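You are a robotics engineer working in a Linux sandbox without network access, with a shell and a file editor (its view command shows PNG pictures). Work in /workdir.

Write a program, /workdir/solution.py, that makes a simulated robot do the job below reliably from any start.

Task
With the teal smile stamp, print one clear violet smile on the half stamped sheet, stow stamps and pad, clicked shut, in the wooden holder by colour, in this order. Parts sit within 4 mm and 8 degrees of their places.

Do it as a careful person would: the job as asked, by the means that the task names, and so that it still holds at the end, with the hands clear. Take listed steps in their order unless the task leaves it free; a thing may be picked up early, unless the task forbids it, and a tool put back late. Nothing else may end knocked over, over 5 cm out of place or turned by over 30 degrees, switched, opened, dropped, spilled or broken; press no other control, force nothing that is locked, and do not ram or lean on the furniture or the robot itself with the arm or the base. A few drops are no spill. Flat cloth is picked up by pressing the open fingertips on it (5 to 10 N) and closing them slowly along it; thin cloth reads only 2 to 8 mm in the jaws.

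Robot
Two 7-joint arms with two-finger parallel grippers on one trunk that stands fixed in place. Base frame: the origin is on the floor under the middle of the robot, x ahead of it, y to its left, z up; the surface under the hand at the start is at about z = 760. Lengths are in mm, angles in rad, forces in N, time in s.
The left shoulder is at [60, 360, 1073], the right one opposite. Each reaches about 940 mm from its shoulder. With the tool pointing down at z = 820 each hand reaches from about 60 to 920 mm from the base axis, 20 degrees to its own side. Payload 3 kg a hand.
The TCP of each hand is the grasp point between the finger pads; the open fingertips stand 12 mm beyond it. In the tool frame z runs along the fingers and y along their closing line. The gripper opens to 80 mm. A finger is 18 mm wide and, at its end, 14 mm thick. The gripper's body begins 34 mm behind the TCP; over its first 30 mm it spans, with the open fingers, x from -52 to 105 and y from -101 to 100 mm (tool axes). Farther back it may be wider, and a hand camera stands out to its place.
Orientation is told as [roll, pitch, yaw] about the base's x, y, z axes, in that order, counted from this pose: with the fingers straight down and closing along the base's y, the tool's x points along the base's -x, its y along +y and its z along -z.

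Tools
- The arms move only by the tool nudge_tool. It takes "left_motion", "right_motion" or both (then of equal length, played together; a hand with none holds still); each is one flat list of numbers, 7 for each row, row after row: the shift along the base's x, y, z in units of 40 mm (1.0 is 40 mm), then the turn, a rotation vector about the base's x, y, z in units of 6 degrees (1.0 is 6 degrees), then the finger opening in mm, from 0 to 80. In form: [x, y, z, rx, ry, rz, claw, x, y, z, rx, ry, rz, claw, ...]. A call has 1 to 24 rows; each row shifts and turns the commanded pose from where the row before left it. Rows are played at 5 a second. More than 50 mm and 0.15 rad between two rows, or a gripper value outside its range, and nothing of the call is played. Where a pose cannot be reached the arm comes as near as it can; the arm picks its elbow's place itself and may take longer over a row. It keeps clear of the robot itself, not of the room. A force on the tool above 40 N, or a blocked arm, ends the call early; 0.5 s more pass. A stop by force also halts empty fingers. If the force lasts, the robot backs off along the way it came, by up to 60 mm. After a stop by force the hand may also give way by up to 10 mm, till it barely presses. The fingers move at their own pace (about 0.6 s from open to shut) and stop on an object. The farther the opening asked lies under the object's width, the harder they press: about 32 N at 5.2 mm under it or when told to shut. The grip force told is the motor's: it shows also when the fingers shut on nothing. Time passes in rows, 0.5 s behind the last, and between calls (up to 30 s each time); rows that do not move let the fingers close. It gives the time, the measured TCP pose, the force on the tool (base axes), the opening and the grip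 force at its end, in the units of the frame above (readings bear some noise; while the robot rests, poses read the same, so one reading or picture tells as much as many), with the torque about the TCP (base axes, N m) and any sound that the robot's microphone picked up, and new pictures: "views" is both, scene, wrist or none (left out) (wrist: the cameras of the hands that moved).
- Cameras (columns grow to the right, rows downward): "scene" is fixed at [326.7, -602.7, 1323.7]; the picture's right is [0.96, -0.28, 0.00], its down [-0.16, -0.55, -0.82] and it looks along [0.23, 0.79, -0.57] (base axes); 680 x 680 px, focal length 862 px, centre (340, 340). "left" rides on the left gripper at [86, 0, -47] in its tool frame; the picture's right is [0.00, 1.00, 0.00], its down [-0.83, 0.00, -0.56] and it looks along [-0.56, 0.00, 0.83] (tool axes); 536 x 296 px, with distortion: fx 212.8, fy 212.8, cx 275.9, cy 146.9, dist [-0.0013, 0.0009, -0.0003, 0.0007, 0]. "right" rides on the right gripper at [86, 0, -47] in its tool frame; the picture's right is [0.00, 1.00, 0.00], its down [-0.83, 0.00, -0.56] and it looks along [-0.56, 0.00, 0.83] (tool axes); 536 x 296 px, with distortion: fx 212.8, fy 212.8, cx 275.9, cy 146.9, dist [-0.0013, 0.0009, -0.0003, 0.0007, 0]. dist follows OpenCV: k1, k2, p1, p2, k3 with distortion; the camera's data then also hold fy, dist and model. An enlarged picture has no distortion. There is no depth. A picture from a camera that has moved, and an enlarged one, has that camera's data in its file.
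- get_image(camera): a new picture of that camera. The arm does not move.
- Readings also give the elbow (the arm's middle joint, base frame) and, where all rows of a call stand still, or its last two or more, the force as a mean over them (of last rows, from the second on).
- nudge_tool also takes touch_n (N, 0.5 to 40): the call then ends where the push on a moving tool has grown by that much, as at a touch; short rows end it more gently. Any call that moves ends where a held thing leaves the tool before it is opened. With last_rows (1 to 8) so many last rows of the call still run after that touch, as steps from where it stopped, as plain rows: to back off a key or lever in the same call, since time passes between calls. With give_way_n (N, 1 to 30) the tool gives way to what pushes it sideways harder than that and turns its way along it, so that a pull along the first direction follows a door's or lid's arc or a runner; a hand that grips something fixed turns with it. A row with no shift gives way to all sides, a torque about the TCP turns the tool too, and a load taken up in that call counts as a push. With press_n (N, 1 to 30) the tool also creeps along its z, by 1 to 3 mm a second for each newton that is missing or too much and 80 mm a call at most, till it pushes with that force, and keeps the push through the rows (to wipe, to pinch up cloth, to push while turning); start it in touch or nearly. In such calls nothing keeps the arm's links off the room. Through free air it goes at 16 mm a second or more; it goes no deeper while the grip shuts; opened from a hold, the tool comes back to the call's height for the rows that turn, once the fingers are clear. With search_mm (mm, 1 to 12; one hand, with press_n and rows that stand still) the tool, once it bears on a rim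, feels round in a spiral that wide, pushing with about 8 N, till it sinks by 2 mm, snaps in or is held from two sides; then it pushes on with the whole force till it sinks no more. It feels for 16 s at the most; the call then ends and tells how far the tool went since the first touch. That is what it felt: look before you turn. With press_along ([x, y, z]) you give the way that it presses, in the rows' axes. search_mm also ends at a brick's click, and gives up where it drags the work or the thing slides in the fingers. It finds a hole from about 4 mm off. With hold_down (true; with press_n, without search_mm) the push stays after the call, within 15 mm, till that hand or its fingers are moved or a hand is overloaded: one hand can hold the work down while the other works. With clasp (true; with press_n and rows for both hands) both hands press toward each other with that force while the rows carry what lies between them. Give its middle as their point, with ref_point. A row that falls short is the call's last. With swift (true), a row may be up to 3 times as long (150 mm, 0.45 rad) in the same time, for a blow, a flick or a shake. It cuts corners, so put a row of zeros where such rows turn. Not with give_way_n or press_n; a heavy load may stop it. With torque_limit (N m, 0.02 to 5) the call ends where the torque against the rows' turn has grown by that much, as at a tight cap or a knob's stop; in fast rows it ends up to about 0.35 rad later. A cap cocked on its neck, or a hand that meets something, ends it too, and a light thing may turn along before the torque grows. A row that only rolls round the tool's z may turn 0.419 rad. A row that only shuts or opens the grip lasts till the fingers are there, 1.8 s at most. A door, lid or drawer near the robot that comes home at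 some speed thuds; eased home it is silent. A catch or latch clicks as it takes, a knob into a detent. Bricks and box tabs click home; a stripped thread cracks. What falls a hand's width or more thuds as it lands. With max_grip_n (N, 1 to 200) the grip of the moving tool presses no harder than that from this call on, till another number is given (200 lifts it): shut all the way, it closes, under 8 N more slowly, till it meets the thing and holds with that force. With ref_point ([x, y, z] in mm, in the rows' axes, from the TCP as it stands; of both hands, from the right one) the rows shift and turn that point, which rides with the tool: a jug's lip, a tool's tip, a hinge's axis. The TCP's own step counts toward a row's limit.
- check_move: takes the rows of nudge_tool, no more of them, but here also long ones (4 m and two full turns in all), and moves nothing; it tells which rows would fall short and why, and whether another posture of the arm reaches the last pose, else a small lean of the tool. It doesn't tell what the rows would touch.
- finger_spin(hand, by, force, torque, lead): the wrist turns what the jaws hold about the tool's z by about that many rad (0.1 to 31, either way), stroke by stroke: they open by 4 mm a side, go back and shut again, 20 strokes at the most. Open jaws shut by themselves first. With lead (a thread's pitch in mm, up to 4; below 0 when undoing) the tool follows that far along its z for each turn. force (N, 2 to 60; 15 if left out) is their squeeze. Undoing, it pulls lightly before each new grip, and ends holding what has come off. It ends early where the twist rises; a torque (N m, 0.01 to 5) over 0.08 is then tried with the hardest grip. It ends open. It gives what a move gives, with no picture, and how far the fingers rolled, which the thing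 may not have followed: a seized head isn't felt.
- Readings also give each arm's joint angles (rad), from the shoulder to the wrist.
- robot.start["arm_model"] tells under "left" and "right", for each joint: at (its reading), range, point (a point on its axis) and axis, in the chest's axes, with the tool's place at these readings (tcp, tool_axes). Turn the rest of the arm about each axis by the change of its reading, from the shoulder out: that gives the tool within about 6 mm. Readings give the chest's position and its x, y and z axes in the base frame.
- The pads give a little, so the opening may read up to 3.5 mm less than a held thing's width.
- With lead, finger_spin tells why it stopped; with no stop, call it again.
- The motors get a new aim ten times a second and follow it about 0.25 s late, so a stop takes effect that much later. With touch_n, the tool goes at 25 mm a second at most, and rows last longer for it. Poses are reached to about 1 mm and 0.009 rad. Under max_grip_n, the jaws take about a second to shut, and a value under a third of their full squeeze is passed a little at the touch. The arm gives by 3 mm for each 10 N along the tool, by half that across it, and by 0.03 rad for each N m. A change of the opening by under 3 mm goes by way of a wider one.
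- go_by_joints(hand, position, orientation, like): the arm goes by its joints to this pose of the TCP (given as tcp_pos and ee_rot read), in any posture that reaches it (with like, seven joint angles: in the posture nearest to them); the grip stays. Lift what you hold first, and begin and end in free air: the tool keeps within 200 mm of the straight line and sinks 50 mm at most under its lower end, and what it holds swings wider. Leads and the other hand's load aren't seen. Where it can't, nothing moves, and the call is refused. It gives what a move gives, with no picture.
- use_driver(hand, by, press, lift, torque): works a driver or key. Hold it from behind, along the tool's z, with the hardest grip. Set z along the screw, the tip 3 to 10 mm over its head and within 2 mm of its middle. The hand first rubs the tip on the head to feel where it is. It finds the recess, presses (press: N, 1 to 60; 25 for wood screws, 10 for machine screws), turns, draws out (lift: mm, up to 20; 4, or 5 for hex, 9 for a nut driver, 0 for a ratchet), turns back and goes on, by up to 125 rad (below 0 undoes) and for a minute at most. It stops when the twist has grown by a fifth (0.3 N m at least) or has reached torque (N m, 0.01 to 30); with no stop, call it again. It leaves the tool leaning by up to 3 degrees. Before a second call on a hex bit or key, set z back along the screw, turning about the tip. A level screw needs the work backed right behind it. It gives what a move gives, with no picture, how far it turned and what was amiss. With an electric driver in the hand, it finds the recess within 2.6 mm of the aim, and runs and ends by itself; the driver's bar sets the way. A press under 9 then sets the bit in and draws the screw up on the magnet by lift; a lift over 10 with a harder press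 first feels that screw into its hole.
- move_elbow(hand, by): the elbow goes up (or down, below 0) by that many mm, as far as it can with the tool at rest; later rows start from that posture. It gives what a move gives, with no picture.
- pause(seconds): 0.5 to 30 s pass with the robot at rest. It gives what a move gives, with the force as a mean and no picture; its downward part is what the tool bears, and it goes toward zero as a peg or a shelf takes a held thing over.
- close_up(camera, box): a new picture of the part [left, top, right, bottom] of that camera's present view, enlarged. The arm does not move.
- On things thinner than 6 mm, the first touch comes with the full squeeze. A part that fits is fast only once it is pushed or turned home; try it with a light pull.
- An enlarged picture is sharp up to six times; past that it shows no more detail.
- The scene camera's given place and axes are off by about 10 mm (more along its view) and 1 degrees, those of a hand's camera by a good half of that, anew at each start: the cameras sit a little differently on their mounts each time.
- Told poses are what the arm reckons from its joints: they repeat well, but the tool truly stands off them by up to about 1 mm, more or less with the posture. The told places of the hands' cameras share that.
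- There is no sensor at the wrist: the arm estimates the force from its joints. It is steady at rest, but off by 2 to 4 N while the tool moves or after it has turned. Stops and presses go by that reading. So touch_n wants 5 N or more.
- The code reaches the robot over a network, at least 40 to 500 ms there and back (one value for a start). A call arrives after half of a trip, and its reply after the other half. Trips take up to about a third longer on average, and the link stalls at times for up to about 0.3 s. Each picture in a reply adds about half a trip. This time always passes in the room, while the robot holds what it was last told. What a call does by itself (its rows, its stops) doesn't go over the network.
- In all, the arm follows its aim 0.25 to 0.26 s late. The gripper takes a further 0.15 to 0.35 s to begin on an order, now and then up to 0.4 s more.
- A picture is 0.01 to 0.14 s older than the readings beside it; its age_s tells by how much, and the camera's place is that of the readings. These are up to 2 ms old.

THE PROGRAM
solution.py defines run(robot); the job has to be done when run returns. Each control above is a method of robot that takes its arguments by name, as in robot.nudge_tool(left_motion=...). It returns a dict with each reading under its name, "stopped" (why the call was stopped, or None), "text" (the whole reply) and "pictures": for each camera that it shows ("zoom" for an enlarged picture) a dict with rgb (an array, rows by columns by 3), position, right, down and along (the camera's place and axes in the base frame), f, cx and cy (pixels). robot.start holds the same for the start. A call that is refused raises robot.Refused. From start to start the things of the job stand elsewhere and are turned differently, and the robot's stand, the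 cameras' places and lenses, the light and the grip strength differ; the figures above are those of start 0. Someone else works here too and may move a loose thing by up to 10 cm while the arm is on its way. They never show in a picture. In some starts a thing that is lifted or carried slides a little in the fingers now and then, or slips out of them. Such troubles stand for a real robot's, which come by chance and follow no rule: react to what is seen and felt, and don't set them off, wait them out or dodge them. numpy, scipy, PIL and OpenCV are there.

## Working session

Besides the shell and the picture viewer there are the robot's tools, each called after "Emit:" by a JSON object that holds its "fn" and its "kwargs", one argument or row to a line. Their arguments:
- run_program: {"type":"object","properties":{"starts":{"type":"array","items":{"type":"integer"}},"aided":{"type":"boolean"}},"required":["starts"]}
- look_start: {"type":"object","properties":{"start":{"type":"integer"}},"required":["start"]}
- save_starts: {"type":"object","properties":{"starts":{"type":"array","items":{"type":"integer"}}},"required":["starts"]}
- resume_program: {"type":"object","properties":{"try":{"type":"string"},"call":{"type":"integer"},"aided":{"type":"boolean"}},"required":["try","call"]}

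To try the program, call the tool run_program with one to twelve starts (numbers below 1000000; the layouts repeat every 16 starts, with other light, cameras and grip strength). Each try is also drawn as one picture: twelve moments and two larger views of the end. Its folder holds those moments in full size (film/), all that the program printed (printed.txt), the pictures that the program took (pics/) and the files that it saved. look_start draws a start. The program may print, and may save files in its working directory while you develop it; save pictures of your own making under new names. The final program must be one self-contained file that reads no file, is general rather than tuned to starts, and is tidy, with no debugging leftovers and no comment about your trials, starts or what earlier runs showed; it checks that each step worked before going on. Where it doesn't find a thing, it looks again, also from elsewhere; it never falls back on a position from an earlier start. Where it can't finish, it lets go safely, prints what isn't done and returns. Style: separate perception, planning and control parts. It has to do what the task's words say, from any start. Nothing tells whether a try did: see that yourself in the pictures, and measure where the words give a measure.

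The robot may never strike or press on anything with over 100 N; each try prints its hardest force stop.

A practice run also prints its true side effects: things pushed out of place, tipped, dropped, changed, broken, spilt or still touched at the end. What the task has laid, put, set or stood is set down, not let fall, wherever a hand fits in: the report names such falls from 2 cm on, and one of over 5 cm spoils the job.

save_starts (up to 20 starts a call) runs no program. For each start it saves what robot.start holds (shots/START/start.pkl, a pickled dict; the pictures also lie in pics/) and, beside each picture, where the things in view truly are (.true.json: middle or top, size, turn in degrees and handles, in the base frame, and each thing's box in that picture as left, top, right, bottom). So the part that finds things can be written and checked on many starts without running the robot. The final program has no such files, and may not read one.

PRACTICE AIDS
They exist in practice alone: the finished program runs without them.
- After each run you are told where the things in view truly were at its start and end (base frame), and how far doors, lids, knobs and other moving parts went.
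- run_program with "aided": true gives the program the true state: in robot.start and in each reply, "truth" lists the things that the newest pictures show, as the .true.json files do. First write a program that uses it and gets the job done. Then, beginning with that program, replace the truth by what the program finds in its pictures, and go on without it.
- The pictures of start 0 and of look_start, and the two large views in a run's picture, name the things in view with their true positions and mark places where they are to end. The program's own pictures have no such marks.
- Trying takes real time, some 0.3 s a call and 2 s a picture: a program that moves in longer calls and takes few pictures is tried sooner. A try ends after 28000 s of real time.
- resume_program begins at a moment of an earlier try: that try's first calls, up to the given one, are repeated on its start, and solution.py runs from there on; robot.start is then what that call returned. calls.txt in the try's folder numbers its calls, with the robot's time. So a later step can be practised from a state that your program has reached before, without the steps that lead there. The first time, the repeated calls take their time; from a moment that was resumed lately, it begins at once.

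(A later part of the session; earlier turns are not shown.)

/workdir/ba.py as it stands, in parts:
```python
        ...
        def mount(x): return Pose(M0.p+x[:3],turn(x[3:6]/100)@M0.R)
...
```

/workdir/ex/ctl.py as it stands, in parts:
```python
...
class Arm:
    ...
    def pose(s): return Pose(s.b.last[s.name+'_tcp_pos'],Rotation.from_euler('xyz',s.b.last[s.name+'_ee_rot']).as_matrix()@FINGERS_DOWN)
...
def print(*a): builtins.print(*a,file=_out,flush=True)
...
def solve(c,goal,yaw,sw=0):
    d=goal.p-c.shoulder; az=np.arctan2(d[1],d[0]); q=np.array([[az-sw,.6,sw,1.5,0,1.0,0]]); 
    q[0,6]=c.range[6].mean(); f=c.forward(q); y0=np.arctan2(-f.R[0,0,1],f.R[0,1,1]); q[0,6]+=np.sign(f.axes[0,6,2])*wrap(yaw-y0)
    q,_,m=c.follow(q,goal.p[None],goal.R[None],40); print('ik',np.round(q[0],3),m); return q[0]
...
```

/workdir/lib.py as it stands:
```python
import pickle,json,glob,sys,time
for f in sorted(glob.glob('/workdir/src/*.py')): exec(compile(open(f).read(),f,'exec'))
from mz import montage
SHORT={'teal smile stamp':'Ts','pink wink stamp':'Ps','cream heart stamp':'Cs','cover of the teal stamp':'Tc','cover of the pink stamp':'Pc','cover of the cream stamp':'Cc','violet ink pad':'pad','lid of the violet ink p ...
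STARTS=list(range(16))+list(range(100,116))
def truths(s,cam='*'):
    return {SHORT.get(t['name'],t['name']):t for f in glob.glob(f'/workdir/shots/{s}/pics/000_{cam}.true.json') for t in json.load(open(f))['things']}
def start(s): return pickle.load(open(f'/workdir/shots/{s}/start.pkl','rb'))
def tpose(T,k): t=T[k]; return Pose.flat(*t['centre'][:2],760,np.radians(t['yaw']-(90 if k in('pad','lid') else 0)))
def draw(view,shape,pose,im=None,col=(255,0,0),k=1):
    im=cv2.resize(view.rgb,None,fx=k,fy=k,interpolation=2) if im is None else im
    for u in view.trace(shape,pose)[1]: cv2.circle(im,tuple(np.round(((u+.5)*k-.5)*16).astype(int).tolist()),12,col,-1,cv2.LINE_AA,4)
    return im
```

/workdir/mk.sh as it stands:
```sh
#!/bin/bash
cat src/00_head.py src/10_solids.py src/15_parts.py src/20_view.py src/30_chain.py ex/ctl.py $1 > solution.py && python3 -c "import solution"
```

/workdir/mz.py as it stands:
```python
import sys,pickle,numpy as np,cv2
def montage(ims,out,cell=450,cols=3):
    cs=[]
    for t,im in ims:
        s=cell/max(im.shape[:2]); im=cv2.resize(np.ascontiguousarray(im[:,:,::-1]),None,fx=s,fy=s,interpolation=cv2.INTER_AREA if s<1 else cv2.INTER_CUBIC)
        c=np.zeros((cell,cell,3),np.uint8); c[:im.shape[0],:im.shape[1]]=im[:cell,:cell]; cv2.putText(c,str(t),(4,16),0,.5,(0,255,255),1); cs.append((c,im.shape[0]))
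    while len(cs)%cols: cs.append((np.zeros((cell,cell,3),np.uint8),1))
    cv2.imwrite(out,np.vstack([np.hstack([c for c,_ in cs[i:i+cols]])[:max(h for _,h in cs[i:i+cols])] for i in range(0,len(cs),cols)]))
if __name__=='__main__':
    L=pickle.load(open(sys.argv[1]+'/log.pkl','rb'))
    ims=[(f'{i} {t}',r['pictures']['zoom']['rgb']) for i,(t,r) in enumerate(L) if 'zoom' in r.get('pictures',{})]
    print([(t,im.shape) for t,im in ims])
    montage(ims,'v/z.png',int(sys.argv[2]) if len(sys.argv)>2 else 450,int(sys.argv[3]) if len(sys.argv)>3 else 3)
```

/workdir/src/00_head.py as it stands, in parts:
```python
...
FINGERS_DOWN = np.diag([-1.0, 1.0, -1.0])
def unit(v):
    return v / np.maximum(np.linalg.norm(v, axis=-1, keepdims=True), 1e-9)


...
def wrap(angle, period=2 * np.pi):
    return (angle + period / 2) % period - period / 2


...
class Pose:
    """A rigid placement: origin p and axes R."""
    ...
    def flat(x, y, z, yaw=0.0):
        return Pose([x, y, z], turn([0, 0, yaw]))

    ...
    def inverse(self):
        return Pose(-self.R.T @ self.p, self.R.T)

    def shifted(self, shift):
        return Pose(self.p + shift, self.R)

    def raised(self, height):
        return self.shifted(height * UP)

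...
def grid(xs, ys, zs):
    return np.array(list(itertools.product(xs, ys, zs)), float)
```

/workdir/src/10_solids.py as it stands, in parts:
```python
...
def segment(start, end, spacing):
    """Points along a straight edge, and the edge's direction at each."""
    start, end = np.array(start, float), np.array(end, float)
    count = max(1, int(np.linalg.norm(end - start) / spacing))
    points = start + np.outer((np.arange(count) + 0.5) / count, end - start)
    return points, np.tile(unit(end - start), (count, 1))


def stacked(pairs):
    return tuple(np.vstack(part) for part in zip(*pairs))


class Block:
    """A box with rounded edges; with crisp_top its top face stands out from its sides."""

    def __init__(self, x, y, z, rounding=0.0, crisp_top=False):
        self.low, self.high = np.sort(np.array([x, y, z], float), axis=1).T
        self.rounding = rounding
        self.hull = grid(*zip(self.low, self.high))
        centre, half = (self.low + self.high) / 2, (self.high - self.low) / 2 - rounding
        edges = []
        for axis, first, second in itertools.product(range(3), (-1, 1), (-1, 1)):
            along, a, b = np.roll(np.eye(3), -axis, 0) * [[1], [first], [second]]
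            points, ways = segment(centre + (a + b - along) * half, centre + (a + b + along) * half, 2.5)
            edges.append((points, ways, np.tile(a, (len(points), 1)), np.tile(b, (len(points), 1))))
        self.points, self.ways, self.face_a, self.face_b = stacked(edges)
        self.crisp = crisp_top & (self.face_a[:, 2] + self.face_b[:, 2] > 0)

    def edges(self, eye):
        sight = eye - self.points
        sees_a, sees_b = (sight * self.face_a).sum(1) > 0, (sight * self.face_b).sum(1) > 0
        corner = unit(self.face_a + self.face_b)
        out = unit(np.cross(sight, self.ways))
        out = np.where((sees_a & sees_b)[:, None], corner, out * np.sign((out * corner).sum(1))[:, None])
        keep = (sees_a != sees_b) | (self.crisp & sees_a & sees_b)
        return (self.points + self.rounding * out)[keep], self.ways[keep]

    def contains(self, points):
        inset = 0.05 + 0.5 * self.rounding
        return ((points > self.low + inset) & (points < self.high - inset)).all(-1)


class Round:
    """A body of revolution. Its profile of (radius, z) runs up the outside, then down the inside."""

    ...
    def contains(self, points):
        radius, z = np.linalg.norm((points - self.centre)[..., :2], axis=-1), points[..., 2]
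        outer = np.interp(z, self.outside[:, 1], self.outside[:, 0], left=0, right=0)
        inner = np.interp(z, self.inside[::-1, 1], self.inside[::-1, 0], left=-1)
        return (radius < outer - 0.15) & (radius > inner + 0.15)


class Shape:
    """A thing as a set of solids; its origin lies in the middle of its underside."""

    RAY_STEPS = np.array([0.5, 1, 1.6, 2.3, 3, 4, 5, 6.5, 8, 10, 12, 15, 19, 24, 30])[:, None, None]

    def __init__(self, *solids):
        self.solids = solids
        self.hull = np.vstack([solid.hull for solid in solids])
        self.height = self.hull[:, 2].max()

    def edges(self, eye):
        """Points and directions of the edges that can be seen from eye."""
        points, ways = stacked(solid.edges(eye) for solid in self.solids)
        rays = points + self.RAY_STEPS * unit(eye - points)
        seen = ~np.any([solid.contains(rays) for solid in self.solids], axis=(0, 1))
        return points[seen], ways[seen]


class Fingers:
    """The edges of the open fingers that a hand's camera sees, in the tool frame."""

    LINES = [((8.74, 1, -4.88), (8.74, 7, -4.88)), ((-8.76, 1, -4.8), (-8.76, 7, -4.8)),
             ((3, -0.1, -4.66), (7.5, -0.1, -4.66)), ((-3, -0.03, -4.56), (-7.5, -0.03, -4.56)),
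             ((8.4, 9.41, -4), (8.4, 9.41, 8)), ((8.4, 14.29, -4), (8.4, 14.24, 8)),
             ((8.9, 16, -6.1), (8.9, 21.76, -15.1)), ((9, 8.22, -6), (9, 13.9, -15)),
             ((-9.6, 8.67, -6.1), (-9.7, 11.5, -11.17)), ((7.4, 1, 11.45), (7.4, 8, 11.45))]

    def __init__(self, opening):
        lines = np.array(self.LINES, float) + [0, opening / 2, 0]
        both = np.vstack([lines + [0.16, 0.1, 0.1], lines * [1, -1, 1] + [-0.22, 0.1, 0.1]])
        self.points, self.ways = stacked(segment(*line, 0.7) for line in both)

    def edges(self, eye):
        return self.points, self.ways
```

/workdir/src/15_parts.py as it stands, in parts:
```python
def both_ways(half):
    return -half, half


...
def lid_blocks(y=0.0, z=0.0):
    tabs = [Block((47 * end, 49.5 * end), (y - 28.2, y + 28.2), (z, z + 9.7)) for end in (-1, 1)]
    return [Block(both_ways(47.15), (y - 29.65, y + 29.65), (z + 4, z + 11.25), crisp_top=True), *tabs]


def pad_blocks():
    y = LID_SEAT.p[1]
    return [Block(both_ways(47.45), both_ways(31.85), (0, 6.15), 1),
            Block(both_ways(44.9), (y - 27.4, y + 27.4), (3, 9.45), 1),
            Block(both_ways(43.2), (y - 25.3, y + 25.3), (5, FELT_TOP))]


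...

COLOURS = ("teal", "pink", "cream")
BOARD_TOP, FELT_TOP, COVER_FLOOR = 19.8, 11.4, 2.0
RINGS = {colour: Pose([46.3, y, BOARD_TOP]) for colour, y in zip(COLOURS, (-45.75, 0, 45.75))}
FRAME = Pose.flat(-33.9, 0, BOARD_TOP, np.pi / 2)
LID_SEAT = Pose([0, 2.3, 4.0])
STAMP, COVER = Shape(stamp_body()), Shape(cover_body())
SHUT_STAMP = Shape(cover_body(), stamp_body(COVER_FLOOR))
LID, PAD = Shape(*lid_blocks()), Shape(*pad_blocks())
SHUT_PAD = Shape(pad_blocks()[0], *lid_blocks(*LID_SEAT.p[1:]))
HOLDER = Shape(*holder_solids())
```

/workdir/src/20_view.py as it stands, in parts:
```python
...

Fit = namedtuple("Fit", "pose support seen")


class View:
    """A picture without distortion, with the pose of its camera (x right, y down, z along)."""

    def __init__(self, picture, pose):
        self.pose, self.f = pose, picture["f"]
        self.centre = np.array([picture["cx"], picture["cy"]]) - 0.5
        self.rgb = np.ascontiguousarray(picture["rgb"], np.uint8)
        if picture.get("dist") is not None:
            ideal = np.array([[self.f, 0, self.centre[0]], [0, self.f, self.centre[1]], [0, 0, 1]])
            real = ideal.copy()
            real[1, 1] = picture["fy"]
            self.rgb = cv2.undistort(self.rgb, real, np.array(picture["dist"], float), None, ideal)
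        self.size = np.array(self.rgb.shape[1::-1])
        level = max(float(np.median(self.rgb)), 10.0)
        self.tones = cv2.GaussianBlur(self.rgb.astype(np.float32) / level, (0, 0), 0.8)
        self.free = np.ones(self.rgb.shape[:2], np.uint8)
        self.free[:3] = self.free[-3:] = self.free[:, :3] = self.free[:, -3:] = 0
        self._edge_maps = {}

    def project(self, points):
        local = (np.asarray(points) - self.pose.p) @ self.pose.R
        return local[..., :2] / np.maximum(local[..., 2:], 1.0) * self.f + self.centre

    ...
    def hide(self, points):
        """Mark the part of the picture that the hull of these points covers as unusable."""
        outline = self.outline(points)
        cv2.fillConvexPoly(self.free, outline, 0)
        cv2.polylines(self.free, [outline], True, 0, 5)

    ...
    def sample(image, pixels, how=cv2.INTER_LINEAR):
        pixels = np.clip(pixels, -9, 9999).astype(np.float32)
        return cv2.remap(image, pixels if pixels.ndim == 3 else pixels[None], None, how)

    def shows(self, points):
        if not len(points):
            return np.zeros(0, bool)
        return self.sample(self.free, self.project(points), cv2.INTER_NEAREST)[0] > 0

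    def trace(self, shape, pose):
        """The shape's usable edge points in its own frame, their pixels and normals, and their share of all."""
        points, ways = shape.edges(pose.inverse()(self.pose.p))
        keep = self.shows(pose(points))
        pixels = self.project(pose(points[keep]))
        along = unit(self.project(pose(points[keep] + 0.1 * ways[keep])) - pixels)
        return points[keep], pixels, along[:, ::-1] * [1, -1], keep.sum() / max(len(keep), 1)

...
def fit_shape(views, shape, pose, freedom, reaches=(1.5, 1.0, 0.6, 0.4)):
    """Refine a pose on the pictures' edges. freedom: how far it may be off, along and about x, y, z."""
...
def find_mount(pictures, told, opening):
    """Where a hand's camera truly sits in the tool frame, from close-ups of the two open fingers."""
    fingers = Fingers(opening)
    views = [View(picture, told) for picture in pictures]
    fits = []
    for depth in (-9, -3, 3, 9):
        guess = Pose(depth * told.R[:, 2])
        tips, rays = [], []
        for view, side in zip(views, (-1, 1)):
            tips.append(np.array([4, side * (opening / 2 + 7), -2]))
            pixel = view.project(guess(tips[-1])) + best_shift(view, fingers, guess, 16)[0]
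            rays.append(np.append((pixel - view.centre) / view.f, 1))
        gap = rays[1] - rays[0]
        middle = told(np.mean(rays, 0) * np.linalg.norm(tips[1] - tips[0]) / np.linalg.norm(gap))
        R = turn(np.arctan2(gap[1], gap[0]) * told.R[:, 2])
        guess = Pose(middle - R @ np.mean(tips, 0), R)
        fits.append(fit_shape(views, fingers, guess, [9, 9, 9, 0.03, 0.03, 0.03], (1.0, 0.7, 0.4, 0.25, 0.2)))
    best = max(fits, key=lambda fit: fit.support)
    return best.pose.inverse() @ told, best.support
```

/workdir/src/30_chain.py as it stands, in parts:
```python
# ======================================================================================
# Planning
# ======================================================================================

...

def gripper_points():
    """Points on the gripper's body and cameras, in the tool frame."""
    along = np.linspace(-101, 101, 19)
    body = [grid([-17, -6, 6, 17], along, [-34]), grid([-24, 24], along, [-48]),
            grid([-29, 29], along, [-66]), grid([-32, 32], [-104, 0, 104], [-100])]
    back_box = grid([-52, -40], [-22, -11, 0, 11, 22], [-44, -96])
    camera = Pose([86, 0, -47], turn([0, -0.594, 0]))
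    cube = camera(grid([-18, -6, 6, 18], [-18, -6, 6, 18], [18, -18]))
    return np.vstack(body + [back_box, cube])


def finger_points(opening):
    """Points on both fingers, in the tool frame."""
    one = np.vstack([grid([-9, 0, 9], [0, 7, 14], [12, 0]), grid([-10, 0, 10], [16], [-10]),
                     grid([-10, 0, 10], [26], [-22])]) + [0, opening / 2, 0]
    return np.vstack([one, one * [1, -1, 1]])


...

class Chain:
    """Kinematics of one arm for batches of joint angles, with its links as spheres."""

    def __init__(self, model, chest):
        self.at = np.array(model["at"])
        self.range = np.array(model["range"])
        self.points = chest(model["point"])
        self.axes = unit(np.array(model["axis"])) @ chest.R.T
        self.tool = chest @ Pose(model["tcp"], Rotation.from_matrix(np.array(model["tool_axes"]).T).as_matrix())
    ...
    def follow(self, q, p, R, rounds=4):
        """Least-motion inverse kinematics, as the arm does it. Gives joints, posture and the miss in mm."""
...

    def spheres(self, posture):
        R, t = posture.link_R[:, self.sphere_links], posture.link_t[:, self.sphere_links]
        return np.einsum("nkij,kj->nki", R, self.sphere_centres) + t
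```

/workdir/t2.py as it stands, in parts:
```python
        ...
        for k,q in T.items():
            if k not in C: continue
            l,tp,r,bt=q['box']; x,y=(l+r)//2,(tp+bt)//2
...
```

View /workdir/v/z.png

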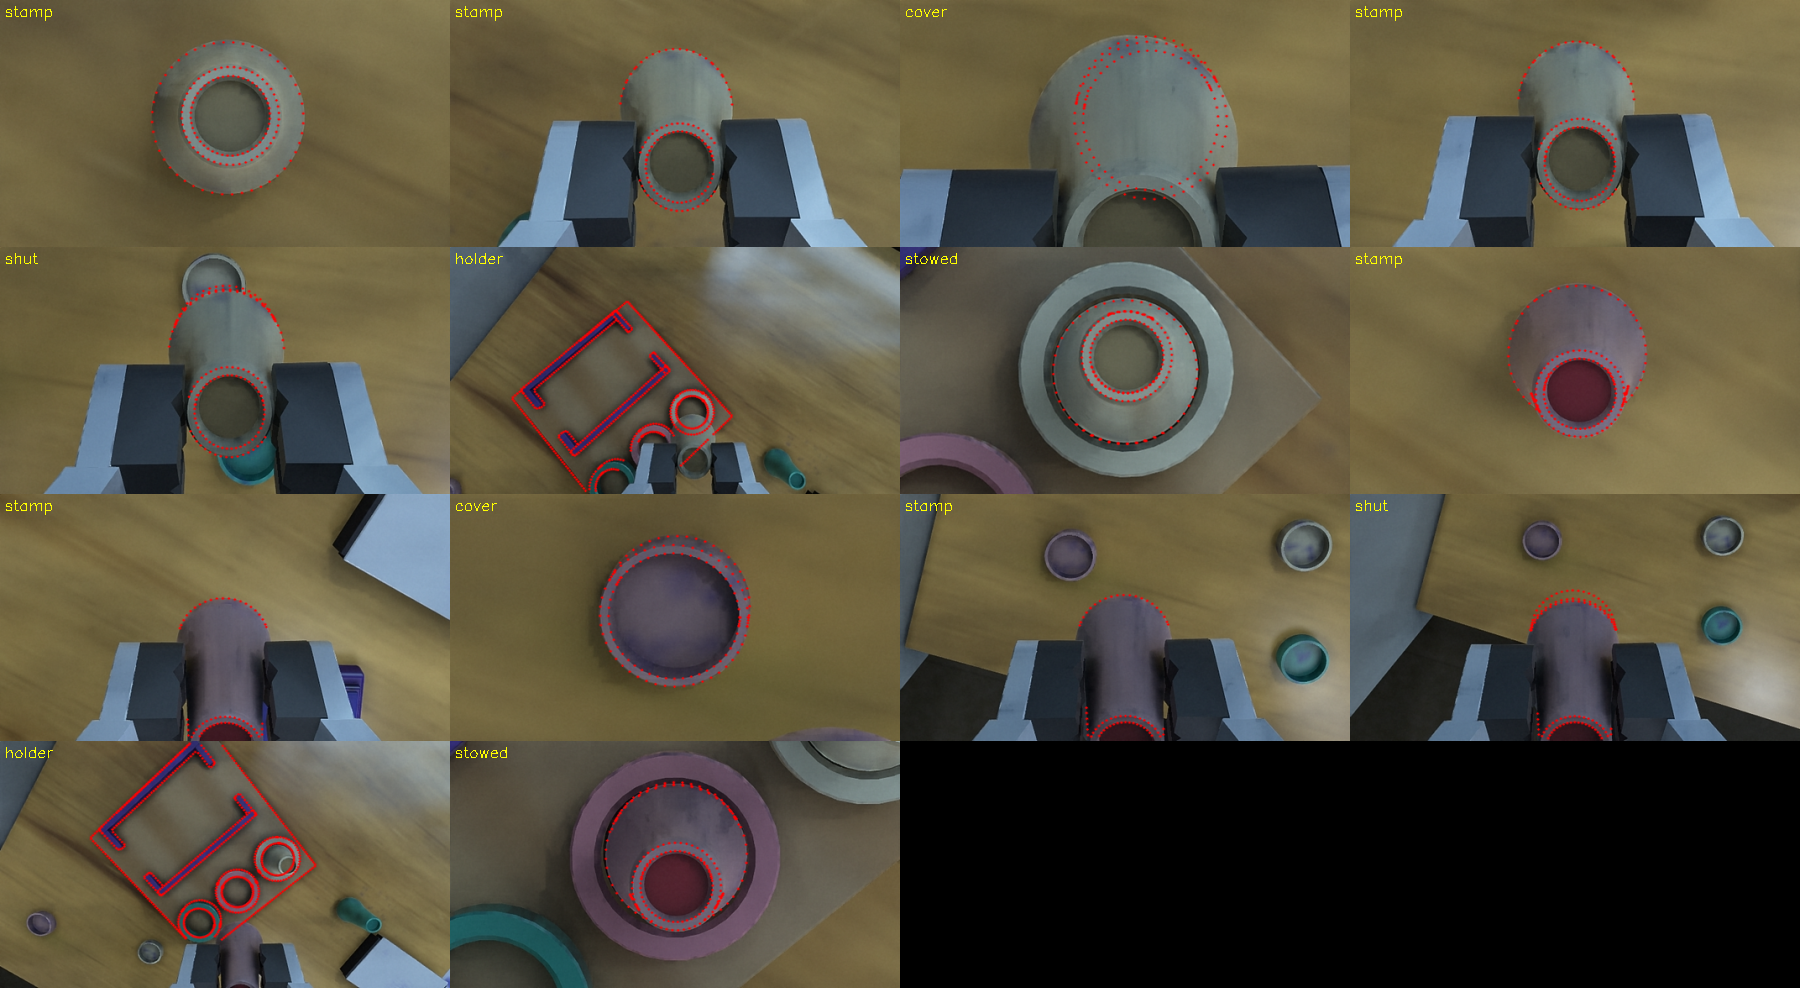

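```bash
cd /workdir && sed -i "s/if k not in C: continue/if k not in C or 'box' not in q: continue/" t2.py && python3 t2.py && cat > t3.py <<'E'
from lib import *
montage([(f'{s}{h}',start(s)['pictures'][h]['rgb']) for s in (1,4,8,12,103,115) for h in('left','right')],'v/y.png',330,4)
E
python3 t3.py
```

```text
Ts 58 [-0.91  0.09 -0.66] [-0.82  0.31 -0.31] [-0.65  0.39  0.05]
Tc 55 [-0.89  0.33 -0.42] [-0.75  0.55 -0.25] [-0.51  0.69 -0.06]
Ps 64 [ 0.04  0.13 -0.76] [ 0.08  0.37 -0.35] [0.16 0.48 0.  ]
Pc 48 [-0.11  0.33 -0.38] [-0.04  0.49 -0.22] [-0.01  0.6  -0.02]
Cs 53 [-0.17  0.05 -0.47] [-0.12  0.26 -0.12] [-0.05  0.34  0.26]
Cc 56 [-0.22  0.2  -0.11] [-0.19  0.37  0.08] [-0.16  0.47  0.33]
pad 55 [-0.29  1.   -0.83] [-0.24  1.2  -0.69] [-0.16  1.36 -0.48]
lid 63 [-0.32  0.32  0.12] [-0.27  0.53  0.56] [-0.21  0.6   0.74]
sheet 18 [-0.45  0.58 -0.14] [-0.36  0.85  0.15] [-0.24  1.01  0.65]
table 64 [ 0.06 -0.46  4.38] [ 0.14 -0.38  4.7 ] [ 0.23 -0.16  5.  ]
```

View /workdir/v/z.png

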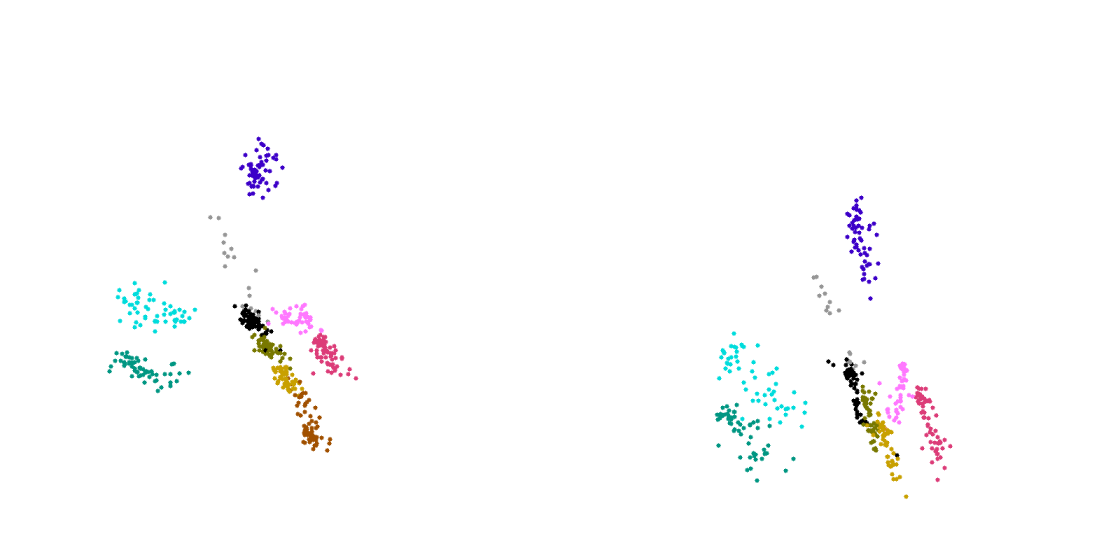

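View /workdir/v/y.png

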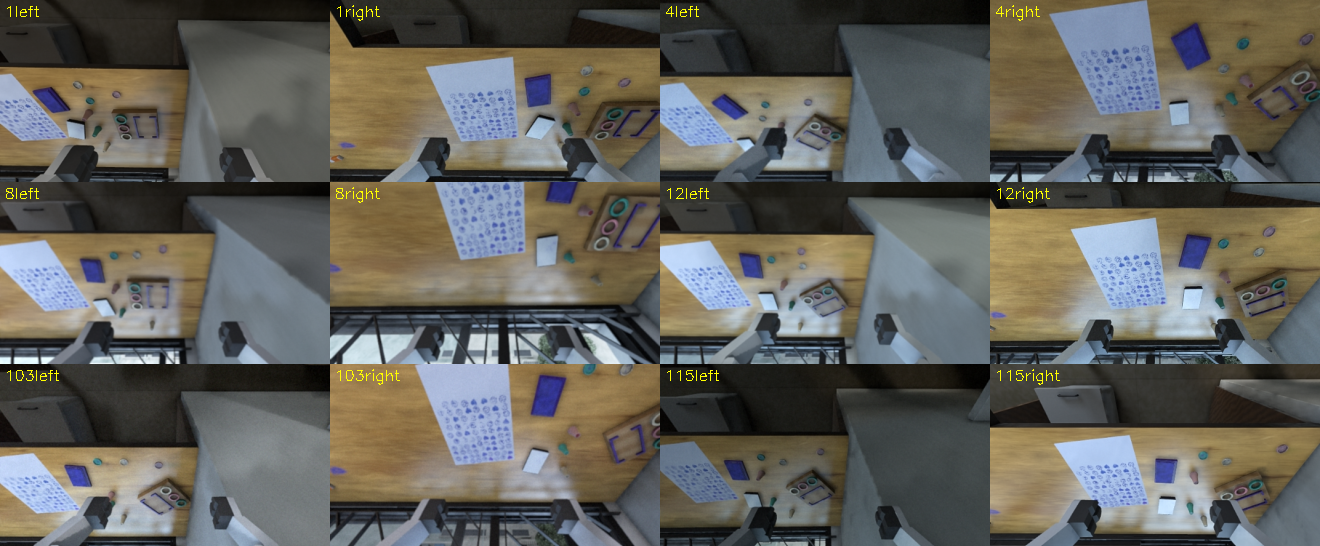

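```bash
cd /workdir && python3 - <<'E'
s=open('src/10_solids.py').read()
s=s.replace('''        return ((points > self.low + inset) & (points < self.high - inset)).all(-1)
''','''        return ((points > self.low + inset) & (points < self.high - inset)).all(-1)

    def gap(self, points):
        return corner_distance(np.maximum(self.low - points, points - self.high))
''')
s=s.replace('''        return (radius < outer - 0.15) & (radius > inner + 0.15)
''','''        return (radius < outer - 0.15) & (radius > inner + 0.15)

    def gap(self, points):
        radius, z = np.linalg.norm((points - self.centre)[..., :2], axis=-1), points[..., 2]
        radii, heights = self.outside.T
        beyond = [radius - np.interp(z, heights, radii), np.maximum(heights[0] - z, z - heights[-1])]
        return corner_distance(np.stack(beyond, -1))
''')
s=s.replace('''class Block:''','''def corner_distance(beyond):
    """Distance from a box, given how far a point lies beyond its faces; below 0 inside."""
    return np.linalg.norm(np.maximum(beyond, 0), axis=-1) + np.minimum(beyond.max(-1), 0)


class Block:''')
a=s.index('class Shape:'); b=s.index('class Fingers:')
s=s[:a]+'''class Shape:
    """A thing as a set of solids; its origin lies in the middle of its underside."""

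    RAY_STEPS = np.array([0.5, 1, 1.6, 2.3, 3, 4, 5, 6.5, 8, 10, 12, 15, 19, 24, 30])

    def __init__(self, *solids, outline_only=False):
        self.solids = solids
        self.hull = np.vstack([solid.hull for solid in solids])
        self.height = self.hull[:, 2].max()
        self.radius = np.linalg.norm(self.hull, axis=1).max()
        self.steps = np.r_[self.RAY_STEPS, -self.RAY_STEPS] if outline_only else self.RAY_STEPS

    def edges(self, eye):
        """Points and directions of the edges that can be seen from eye."""
        points, ways = stacked(solid.edges(eye) for solid in self.solids)
        rays = points + self.steps[:, None, None] * unit(eye - points)
        seen = ~np.any([solid.contains(rays) for solid in self.solids], axis=(0, 1))
        return points[seen], ways[seen]

    def gap(self, points):
        return np.min([solid.gap(points) for solid in self.solids], axis=0)


class Lines:
    """Straight edges that show from every place they are looked at."""

    def __init__(self, lines, spacing):
        self.points, self.ways = stacked(segment(*line, spacing) for line in lines)

    def edges(self, eye):
        return self.points, self.ways
'''
open('src/10_solids.py','w').write(s)

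s=open('src/15_parts.py').read()
s=s.replace('''COLOURS = (''','''def finger_lines(opening):
    """The edges of the open fingers that a hand's camera sees, in the tool frame."""
    one = np.array([((8.74, 1, -4.88), (8.74, 7, -4.88)), ((-8.76, 1, -4.8), (-8.76, 7, -4.8)),
                    ((3, -0.1, -4.66), (7.5, -0.1, -4.66)), ((-3, -0.03, -4.56), (-7.5, -0.03, -4.56)),
                    ((8.4, 9.41, -4), (8.4, 9.41, 8)), ((8.4, 14.29, -4), (8.4, 14.24, 8)),
                    ((8.9, 16, -6.1), (8.9, 21.76, -15.1)), ((9, 8.22, -6), (9, 13.9, -15)),
                    ((-9.6, 8.67, -6.1), (-9.7, 11.5, -11.17)), ((7.4, 1, 11.45), (7.4, 8, 11.45))])
    one = one + [0, opening / 2, 0]
    return Lines(np.vstack([one + [0.16, 0.1, 0.1], one * [1, -1, 1] + [-0.22, 0.1, 0.1]]), 0.7)


TABLE_TOP, TABLE_DEPTH = 760.0, 540.0
COLOURS = (''')
s=s.replace("LID, PAD = Shape(*lid_blocks()), Shape(*pad_blocks())","LID, PAD = Shape(*lid_blocks()), Shape(*pad_blocks(), outline_only=True)")
s+='''SHEET = Shape(Block(both_ways(148.5), both_ways(105), (-0.1, 0.1)))
TABLE_CORNER = Lines([((0, 0, 0), (0, -450, 0)), ((0, 0, 0), (350, 0, 0))], 4)
'''
open('src/15_parts.py','w').write(s)

s=open('src/20_view.py').read()
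s=s.replace("Fingers(opening)","finger_lines(opening)")
s=s.replace('''Fit = namedtuple("Fit", "pose support seen")
''','''Fit = namedtuple("Fit", "pose support seen")

# For each paint: its range of redness, of blueness, and its least brightness against the picture's median.
PAINTS = {"teal": ((-9, -0.24), (-0.6, 0.6), 0.1), "pink": ((0.12, 1.3), (-0.33, 0.4), 0.15),
          "cream": ((-0.13, 0.11), (-0.33, 0.2), 0.35), "violet": ((0.12, 9), (0.42, 9), 0.08),
          "white": ((-0.13, 0.15), (-0.04, 0.42), 0.7), "paper": ((-0.13, 0.5), (-0.04, 1.2), 0.45),
          "wood": ((-0.2, 0.15), (-9, -0.2), 0.5)}


def camera_pose(picture):
    """The pose that a picture tells for its camera."""
    axes = np.array([picture["right"], picture["down"], picture["along"]]).T
    return Pose(picture["position"], Rotation.from_matrix(axes).as_matrix())
''')
s=s.replace("        self._edge_maps = {}\n","        self._edge_maps, self._paints = {}, {}\n")
s=s.replace('''    def trace(self''','''    def paint(self, name):
        """For each pixel, from 0 to 1: how well it matches this paint."""
        if name not in self._paints:
            red, green, blue = np.log(np.moveaxis(self.tones, 2, 0) + 0.04)
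            blueness = blue - green
            redness = red - green + 0.06 + 0.55 * blueness
            reds, blues, dimmest = PAINTS[name]
            inside = np.min([redness - reds[0], reds[1] - redness, blueness - blues[0], blues[1] - blueness,
                             self.tones.mean(2) - dimmest], axis=0)
            self._paints[name] = np.clip(0.5 + inside / 0.08, 0, 1).astype(np.float32)
        return self._paints[name]

    def trace(self''')
s=s.replace('''        return self.sample(self.free, self.project(points), cv2.INTER_NEAREST)[0] > 0
''','''        ahead = (points - self.pose.p) @ self.pose.R[:, 2] > 1
        return ahead & (self.sample(self.free, self.project(points), cv2.INTER_NEAREST).reshape(ahead.shape) > 0)
''')
open('src/20_view.py','w').write(s)
E
cat > src/25_things.py <<'E'


# ======================================================================================
# Perception: the things of the job and the search for them
# ======================================================================================

# marks: (paint, points) that show this paint; border: points beside the thing that do not show the first paint;
# symmetry: the turn about the upright after which it looks the same, 0 for a round thing.
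Looks = namedtuple("Looks", "shape marks border symmetry")


def circle(radius, z, count=8):
    angles = np.arange(count) * 2 * np.pi / count
    return np.stack([radius * np.cos(angles), radius * np.sin(angles), np.full(count, z)], 1)


def rectangle(x, y, z, spacing=20):
    corners = [(x, y, z), (-x, y, z), (-x, -y, z), (x, -y, z), (x, y, z)]
    return np.vstack([segment(start, end, spacing)[0] for start, end in zip(corners, corners[1:])])


def stamp_looks(colour, shut=False):
    body = np.vstack([circle(9, 10), circle(3, 22, 3), circle(3, 32, 3)])
    return Looks(SHUT_STAMP if shut else STAMP, [(colour, body)], circle(19, 10), 0)


def cover_looks(colour):
    return Looks(COVER, [(colour, circle(9.5, 4))], circle(18, 4), 0)


LID_LOOKS = Looks(LID, [("white", rectangle(42, 25, 11))], rectangle(51, 33, 11), np.pi)
PAD_LOOKS = Looks(PAD, [("violet", rectangle(42, 27, 7))], rectangle(54, 38, 7), np.pi)
SHUT_PAD_LOOKS = Looks(SHUT_PAD, [("white", LID_SEAT(rectangle(42, 25, 11)))], LID_SEAT(rectangle(51, 33, 11)), np.pi)
SHEET_LOOKS = Looks(SHEET, [("paper", rectangle(141, 98, 0, 50))], rectangle(156, 112, 0, 50), np.pi)
HOLDER_LOOKS = Looks(HOLDER, [("violet", FRAME(grid(np.linspace(-52, 52, 7), both_ways(36), [4])))]
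                     + [(colour, ring(circle(16.6, 6))) for colour, ring in RINGS.items()],
                     FRAME(rectangle(36, 20, 4)), 2 * np.pi)


class Thing:
    """A thing of the job: how it looks and where it was last seen."""

    def __init__(self, name, looks):
        self.name, self.looks, self.pose = name, looks, None

    @property
    def shape(self):
        return self.looks.shape


def level_grid(frame, xs, ys):
    return frame(grid(xs, ys, [0])).reshape(len(xs), len(ys), 3)


def find_corner(views):
    """The table's front corner at the wall (x runs into the table, y into the wall), or None."""
    cells = level_grid(Pose([0, 0, TABLE_TOP]), np.arange(200, 900, 3), np.arange(-700, 900, 3))
    wood = np.any([(view.sample(view.paint("wood"), view.project(cells)) > 0.5) & view.shows(cells) for view in views], 0)
    wood = cv2.morphologyEx(wood.astype(np.uint8), cv2.MORPH_OPEN, np.ones((7, 7), np.uint8))
    count, labels, stats, _ = cv2.connectedComponentsWithStats(wood)
    if count < 2:
        return None
    top = cells[labels == 1 + stats[1:, cv2.CC_STAT_AREA].argmax()]
    guesses = []
    for yaw in np.radians(np.arange(-25, 25.1, 0.5)):
        frame = Pose.flat(0, 0, TABLE_TOP, yaw)
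        x, y, _ = frame.inverse()(top).T
        front, end = np.percentile(x, 0.3), np.percentile(y, 99.8)
        guesses.append(((x < front + 6).sum() + (y > end - 6).sum(), frame @ Pose([front, end, 0])))
    guess = max(guesses, key=lambda entry: entry[0])[1]
    fit = fit_shape(views, TABLE_CORNER, guess, [9, 9, 0.01, 1e-4, 1e-4, 0.03], (6, 4, 2))
    beyond = fit.pose(grid([-25, 25, 100], [-25, 25], [0]))
    whole = any(view.shows(beyond).mean() > 0.8 for view in views)
    return fit.pose if whole and fit.support > 0.5 else None


def colour_match(view, looks, pose):
    """From 0 to 1: how well the picture shows the thing's colours where they belong at this pose."""
    shares = []
    for paint, points in looks.marks:
        points = pose(points)[view.shows(pose(points))]
        if len(points):
            shares.append(view.sample(view.paint(paint), view.project(points)).mean())
    return np.mean(shares) if shares else 0.0


def likely_poses(view, looks, corner, rest=Pose(), count=4):
    """The poses on the table, best first, at which the picture shows the thing's colours."""
    cell, rim = 3.0, 66
    xs, ys = np.arange(0, TABLE_DEPTH, cell), np.arange(-900, 0, cell)
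    maps = {}

    def share(paint, points):
        total = np.zeros((len(xs), len(ys)), np.float32)
        for i, j, k in np.round(points / cell).astype(int):
            if (paint, k) not in maps:
                cells = level_grid(corner.raised(k * cell), xs, ys)
                maps[paint, k] = np.pad(view.sample(view.paint(paint), view.project(cells)) * view.shows(cells), rim)
            total += maps[paint, k][rim + i:rim + i + len(xs), rim + j:rim + j + len(ys)]
        return total / len(points)

    period = 2 * np.pi if rest.tilt > 0.1 else looks.symmetry
    turns = [Pose.flat(0, 0, 0, yaw) @ rest for yaw in np.arange(0, max(period, 0.01), 7 / looks.shape.radius)]
    scores = np.array([np.mean([share(paint, pose(points)) for paint, points in looks.marks], 0)
                       - 0.7 * share(looks.marks[0][0], pose(looks.border)) for pose in turns])
    scores = np.array([cv2.blur(score, (3, 3)) for score in scores])
    best, poses = scores.max(0), []
    while len(poses) < count and best.max() > 0.15:
        i, j = np.unravel_index(best.argmax(), best.shape)
        poses.append(corner @ turns[scores[:, i, j].argmax()].shifted([xs[i], ys[j], 0]))
        cv2.circle(best, (int(j), int(i)), int(max(20, 0.5 * looks.shape.radius) / cell), 0, -1)
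    return poses
E
sed -i 's/    return np.array(list(itertools.product(xs, ys, zs)), float)/    return np.stack(np.meshgrid(xs, ys, zs, indexing="ij"), -1).reshape(-1, 3).astype(float)/' src/00_head.py
cat > t4.py <<'E'
from lib import *
LK={'hold':HOLDER_LOOKS,'sheet':SHEET_LOOKS,'pad':PAD_LOOKS,'lid':LID_LOOKS}
for c,k in zip(COLOURS,'TPC'): LK[k+'s']=stamp_looks(c); LK[k+'c']=cover_looks(c)
def tool(r,h): return Pose(r[h+'_tcp_pos'],Rotation.from_euler('xyz',r[h+'_ee_rot']).as_matrix()@FINGERS_DOWN)
if __name__=='__main__':
  out=[]
  for s in STARTS:
    d=start(s); T=truths(s); V=[]
    for h in('left','right'):
        v=View(d['pictures'][h],camera_pose(d['pictures'][h])); V.append(v)
        for f in np.split(finger_points(80),2): v.hide(tool(d,h)(f))
    c=find_corner(V); out.append((s,None if c is None else (*np.round(c.p[:2]-T['sheet']['centre'][:2]).astype(int).tolist(),round(float(np.degrees(c.yaw)),1))))
  print(out)
  B=pickle.load(open('ba.pkl','rb'))
  for s in(8,12,2):
    run=f'runs/009_start{s}'; L=pickle.load(open(run+'/log.pkl','rb')); T=truths(s); T['sheet']['yaw']=7
    for t,r in L:
        if 'left_tcp_pos' in r: last=r
        if t=='survey': break
    v=View(r['pictures']['right'],tool(last,'right')@Pose(*B[run])); c=find_corner([v]); print(c.p-T['sheet']['centre'],np.degrees(c.yaw)); t0=time.time(); o=[]
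    for k,lk in LK.items():
        P=likely_poses(v,lk,c); e=[int(np.linalg.norm(p.p-tpose(T,k).p)) for p in P]; o.append((k,e,round(float(colour_match(v,lk,tpose(T,k))),2))+((int(np.degrees(wrap(P[0].yaw-tpose(T,k).yaw,lk.symmetry))),) if lk.symmetry else ()))
    print(o,time.time()-t0)
E
python3 t4.py
```

```text
[(0, (-181, 587, 0.0)), (1, None), (2, (-185, 602, -0.1)), (3, (-182, 590, 0.2)), (4, (-182, 592, 0.1)), (5, (-186, 588, -0.4)), (6, (-188, 593, -0.1)), (7, (-181, 588, 0.5)), (8, (-178, 586, -0.2)), (9, None), (10, None), (11, (-178, 590, 0.5)), (12, None), (13, (-228, 594, -0.4)), (14, (-188, 600, 0.0)), (15, None), (100, (-182, 587, -0.6)), (101, (-176, 594, -0.4)), (102, None), (103, (-181, 581, -0.1)), (104, (-181, 588, 0.5)), (105, (-177, 593, 0.3)), (106, (-181, 588, 0.5)), (107, None), (108, (-175, 600, 0.0)), (109, (-185, 603, -0.1)), (110, (-186, 583, 0.3)), (111, None), (112, (-181, 587, -0.1)), (113, (-188, 589, -0.1)), (114, (-188, 591, -0.5)), (115, (-184, 591, -0.1))]
[-1.79212068e+02  5.86931707e+02 -3.69633426e-08] 0.29786146045181416
[('hold', [2, 52, 69, 93], 1.0, 0), ('sheet', [0, 91, 89, 90], 1.0, 0), ('pad', [1, 28, 25, 26], 1.0, 0), ('lid', [1, 217, 337, 296], 1.0, -1), ('Ts', [2, 251, 143, 176], 0.98), ('Tc', [1, 260, 136, 112], 0.93), ('Ps', [2, 221, 88, 89], 1.0), ('Pc', [3, 229, 223, 194], 1.0), ('Cs', [343, 417, 234, 435], 1.0), ('Cc', [1, 116, 502, 103], 1.0)] 0.3941919803619385
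[-1.79413690e+02  5.86853727e+02  1.16347110e-08] 0.3564535259464803
[('hold', [2, 50, 76, 93], 1.0, 0), ('sheet', [4, 86, 94, 109], 1.0, 0), ('pad', [1, 31, 25, 25], 0.99, 2), ('lid', [2, 253, 331, 242], 1.0, 0), ('Ts', [1, 203, 173, 170], 1.0), ('Tc', [3, 208, 238, 216], 1.0), ('Ps', [1, 143, 131, 122], 0.99), ('Pc', [2, 148, 177, 179], 1.0), ('Cs', [327, 232, 242, 500], 0.0), ('Cc', [2, 127, 132, 491], 1.0)] 0.35030484199523926
[-1.79864306e+02  5.87534910e+02 -2.49210075e-07] 0.16768173618983442
[('hold', [1, 53, 58, 90], 1.0, 0), ('sheet', [1, 92, 88, 90], 1.0, 0), ('pad', [2, 29, 26, 24], 0.97, 1), ('lid', [0, 267, 320, 200], 1.0, 0), ('Ts', [2, 116, 149, 162], 1.0), ('Tc', [1, 118, 111, 116], 0.99), ('Ps', [1, 238, 102, 94], 1.0), ('Pc', [2, 244, 136, 168], 0.99), ('Cs', [4, 325, 374, 380], 1.0), ('Cc', [2, 330, 184, 103], 1.0)] 0.3131248950958252
```

```bash
cd /workdir && cat > t5.py <<'E'
from t4 import *
ims=[]
for s in(1,13,107):
    d=start(s); v=View(d['pictures']['left'],camera_pose(d['pictures']['left'])); im=v.rgb.copy(); im[v.paint('wood')>.5,0]=255; ims.append((s,im))
B=pickle.load(open('ba.pkl','rb'))
for s in(8,12,2):
    run=f'runs/009_start{s}'; L=pickle.load(open(run+'/log.pkl','rb')); T=truths(s)
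    for t,r in L:
        if 'left_tcp_pos' in r: last=r
        if t=='survey': break
    v=View(r['pictures']['right'],tool(last,'right')@Pose(*B[run])); im=v.rgb.copy(); im[v.paint('cream')>.5,1]//=2; ims.append((s,draw(v,STAMP,tpose(T,'Cs'),im)))
montage(ims,'v/z.png',450,3)
E
python3 t5.py
```

```text
(no output)
```

View /workdir/v/z.png

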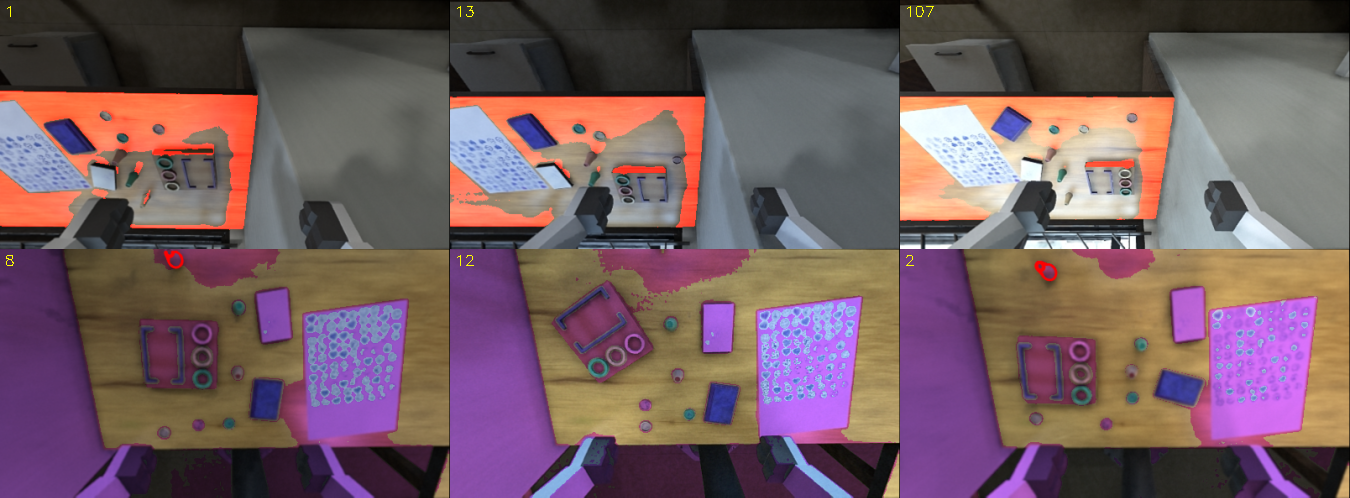

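```bash
cd /workdir && python3 - <<'E'
s=open('src/25_things.py').read()
s=s.replace('''    wood = np.any([(view.sample(view.paint("wood"), view.project(cells)) > 0.5) & view.shows(cells) for view in views], 0)
''','''    wood = np.zeros(cells.shape[:2], bool)
    for view in views:
        tone = view.sample(view.paint("wood") * view.tones[..., 1], view.project(cells)) * view.shows(cells)
        if (tone > 0.5).any():
            wood |= tone > 0.5 * np.median(tone[tone > 0.5])
''')
open('src/25_things.py','w').write(s)

s=open('src/30_chain.py').read()
a=s.index('def gripper_points'); b=s.index('class Chain')
s=s[:a]+'''def gripper_points(mount):
    """Points on the gripper's body and its camera, in the tool frame."""
    along = np.linspace(-101, 101, 19)
    body = [grid([-17, -6, 6, 17], along, [-34]), grid([-24, 24], along, [-48]),
            grid([-29, 29], along, [-66]), grid([-32, 32], [-104, 0, 104], [-100])]
    back_box = grid([-52, -40], [-22, -11, 0, 11, 22], [-44, -96])
    return np.vstack(body + [back_box, mount(grid([-15, -5, 5, 15], [-15, -5, 5, 15], [15, -15]))])


def finger_points(opening):
    """Points on both fingers, in the tool frame."""
    one = np.vstack([grid([-9, 0, 9], [0, 7, 14], [12, 0]), grid([-10, 0, 10], [16], [-10]),
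                     grid([-10, 0, 10], [26], [-22])]) + [0, opening / 2, 0]
    return np.vstack([one, one * [1, -1, 1]])


'''+s[b:]
s=s.replace('''    def spheres(self, posture):''','''    def solve(self, p, R, swivel):
        """Like follow, but from afar: for postures with the elbow up and swung to the side by swivel."""
        mirror = np.sign(self.axes[0, 2])
        out = p - 200 * R[:, :, 2] - self.shoulder
        bearing, yaw = np.arctan2(out[:, 1], out[:, 0]), np.arctan2(-R[:, 0, 1], R[:, 1, 1])
        q = np.tile([0, 0.7, 0, 1.5, 0, 0.7, 0], (len(p), 1))
        q[:, 0], q[:, 2] = mirror * bearing - 0.7 * swivel, swivel
        q[:, 6] = self.range[6].mean() + wrap(mirror * (bearing - yaw) - self.range[6].mean())
        return self.follow(q, p, R, 14)

    def spheres(self, posture):''')
s=s.replace("# Planning\n","# Planning: the arms\n")
open('src/30_chain.py','w').write(s)
E
python3 t4.py | head -1; cat > t6.py <<'E'
from t4 import *
d=start(14); c=Chain(d['arm_model']['right'],Pose(d['chest position']))
R=Rotation.from_euler('xyz',[-0.002, 0.695, -2.71]).as_matrix()@FINGERS_DOWN
for p in([875.7,17,798.5],[871,15,806],[877.1,17.8,798.7],[879,18.5,795]):
    q,_,m=c.solve(np.array([p]),R[None],0); print(p,q.round(2),m.round(2))
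for s in(1,4,12,115):
    d=start(s); T=truths(s); v=View(d['pictures']['right'],camera_pose(d['pictures']['right'])); x=np.arange(480,640,4.); P=np.array(T['sheet']['centre'])+[-180,0,0]+grid(x,[100],[0]); g=v.sample(v.tones[...,1],v.project(P))[0]; print(s,x[np.diff(g).argmin()])
E
python3 t6.py
```

```text
[(0, (-181, 587, 0.0)), (1, None), (2, (-185, 602, -0.1)), (3, (-182, 590, 0.2)), (4, (-182, 592, 0.1)), (5, (-186, 588, -0.4)), (6, (-188, 593, -0.1)), (7, (-181, 588, 0.5)), (8, (-178, 586, -0.2)), (9, None), (10, None), (11, (-178, 590, 0.5)), (12, None), (13, (-228, 594, -0.4)), (14, (-188, 600, 0.0)), (15, None), (100, (-182, 587, -0.6)), (101, (-176, 594, -0.4)), (102, None), (103, (-181, 581, -0.1)), (104, (-181, 588, 0.5)), (105, (-177, 593, 0.3)), (106, (-181, 588, 0.5)), (107, None), (108, (-175, 600, 0.0)), (109, (-185, 603, -0.1)), (110, (-186, 583, 0.3)), (111, None), (112, (-181, 587, -0.1)), (113, (-188, 589, -0.1)), (114, (-188, 591, -0.5)), (115, (-184, 591, -0.1))]
[875.7, 17, 798.5] [[ 0.43  1.56  0.    0.47  0.    0.42 -3.14]] [0.2]
[871, 15, 806] [[ 0.43  1.4   0.    0.74  0.    0.31 -3.14]] [0.]
[877.1, 17.8, 798.7] [[ 0.43  1.56  0.    0.47  0.    0.42 -3.14]] [1.71]
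[879, 18.5, 795] [[ 0.43  1.57  0.    0.44  0.    0.43 -3.14]] [4.62]
1 560.0
4 552.0
12 544.0
115 540.0
```

```bash
cd /workdir && cat > t5.py <<'E'
from t4 import *
ims=[]
for s in(1,13,107):
    d=start(s); v=View(d['pictures']['right'],camera_pose(d['pictures']['right'])); im=v.rgb.copy(); im[v.paint('wood')>.5,0]=255; ims.append((s,im))
montage(ims,'v/z.png',400,3)
import lib
old=lib.fit_shape
def fs(V,sh,g,*a):
    f=old(V,sh,g,*a); print(np.round(g.p-T['sheet']['centre']),np.degrees(g.yaw).round(1),np.round(f.pose.p-T['sheet']['centre']),f.support); return f
lib.fit_shape=fs
for s in(1,13,107):
    d=start(s); T=truths(s); V=[]
    for h in('left','right'):
        v=View(d['pictures'][h],camera_pose(d['pictures'][h])); V.append(v)
        for f in np.split(finger_points(80),2): v.hide(tool(d,h)(f))
    find_corner(V); find_corner(V[:1])
E
python3 t5.py
```

```text
[-181.  614.    0.] -1.5 [-182.  617.   -0.] 0.48736462093862815
[-182.  585.    0.] -1.0 [-183.  586.   -0.] 0.9246231155778895
[-235.  589.    0.] 0.5 [-228.  594.   -0.] 0.52
[-180.  590.    0.] 0.5 [-177.  594.    0.] 0.8442211055276382
[-246.  588.    0.] -0.5 [-246.  587.   -0.] 0.3168044077134986
[-184.  588.    0.] -0.5 [-186.  588.   -0.] 0.9698492462311558
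```

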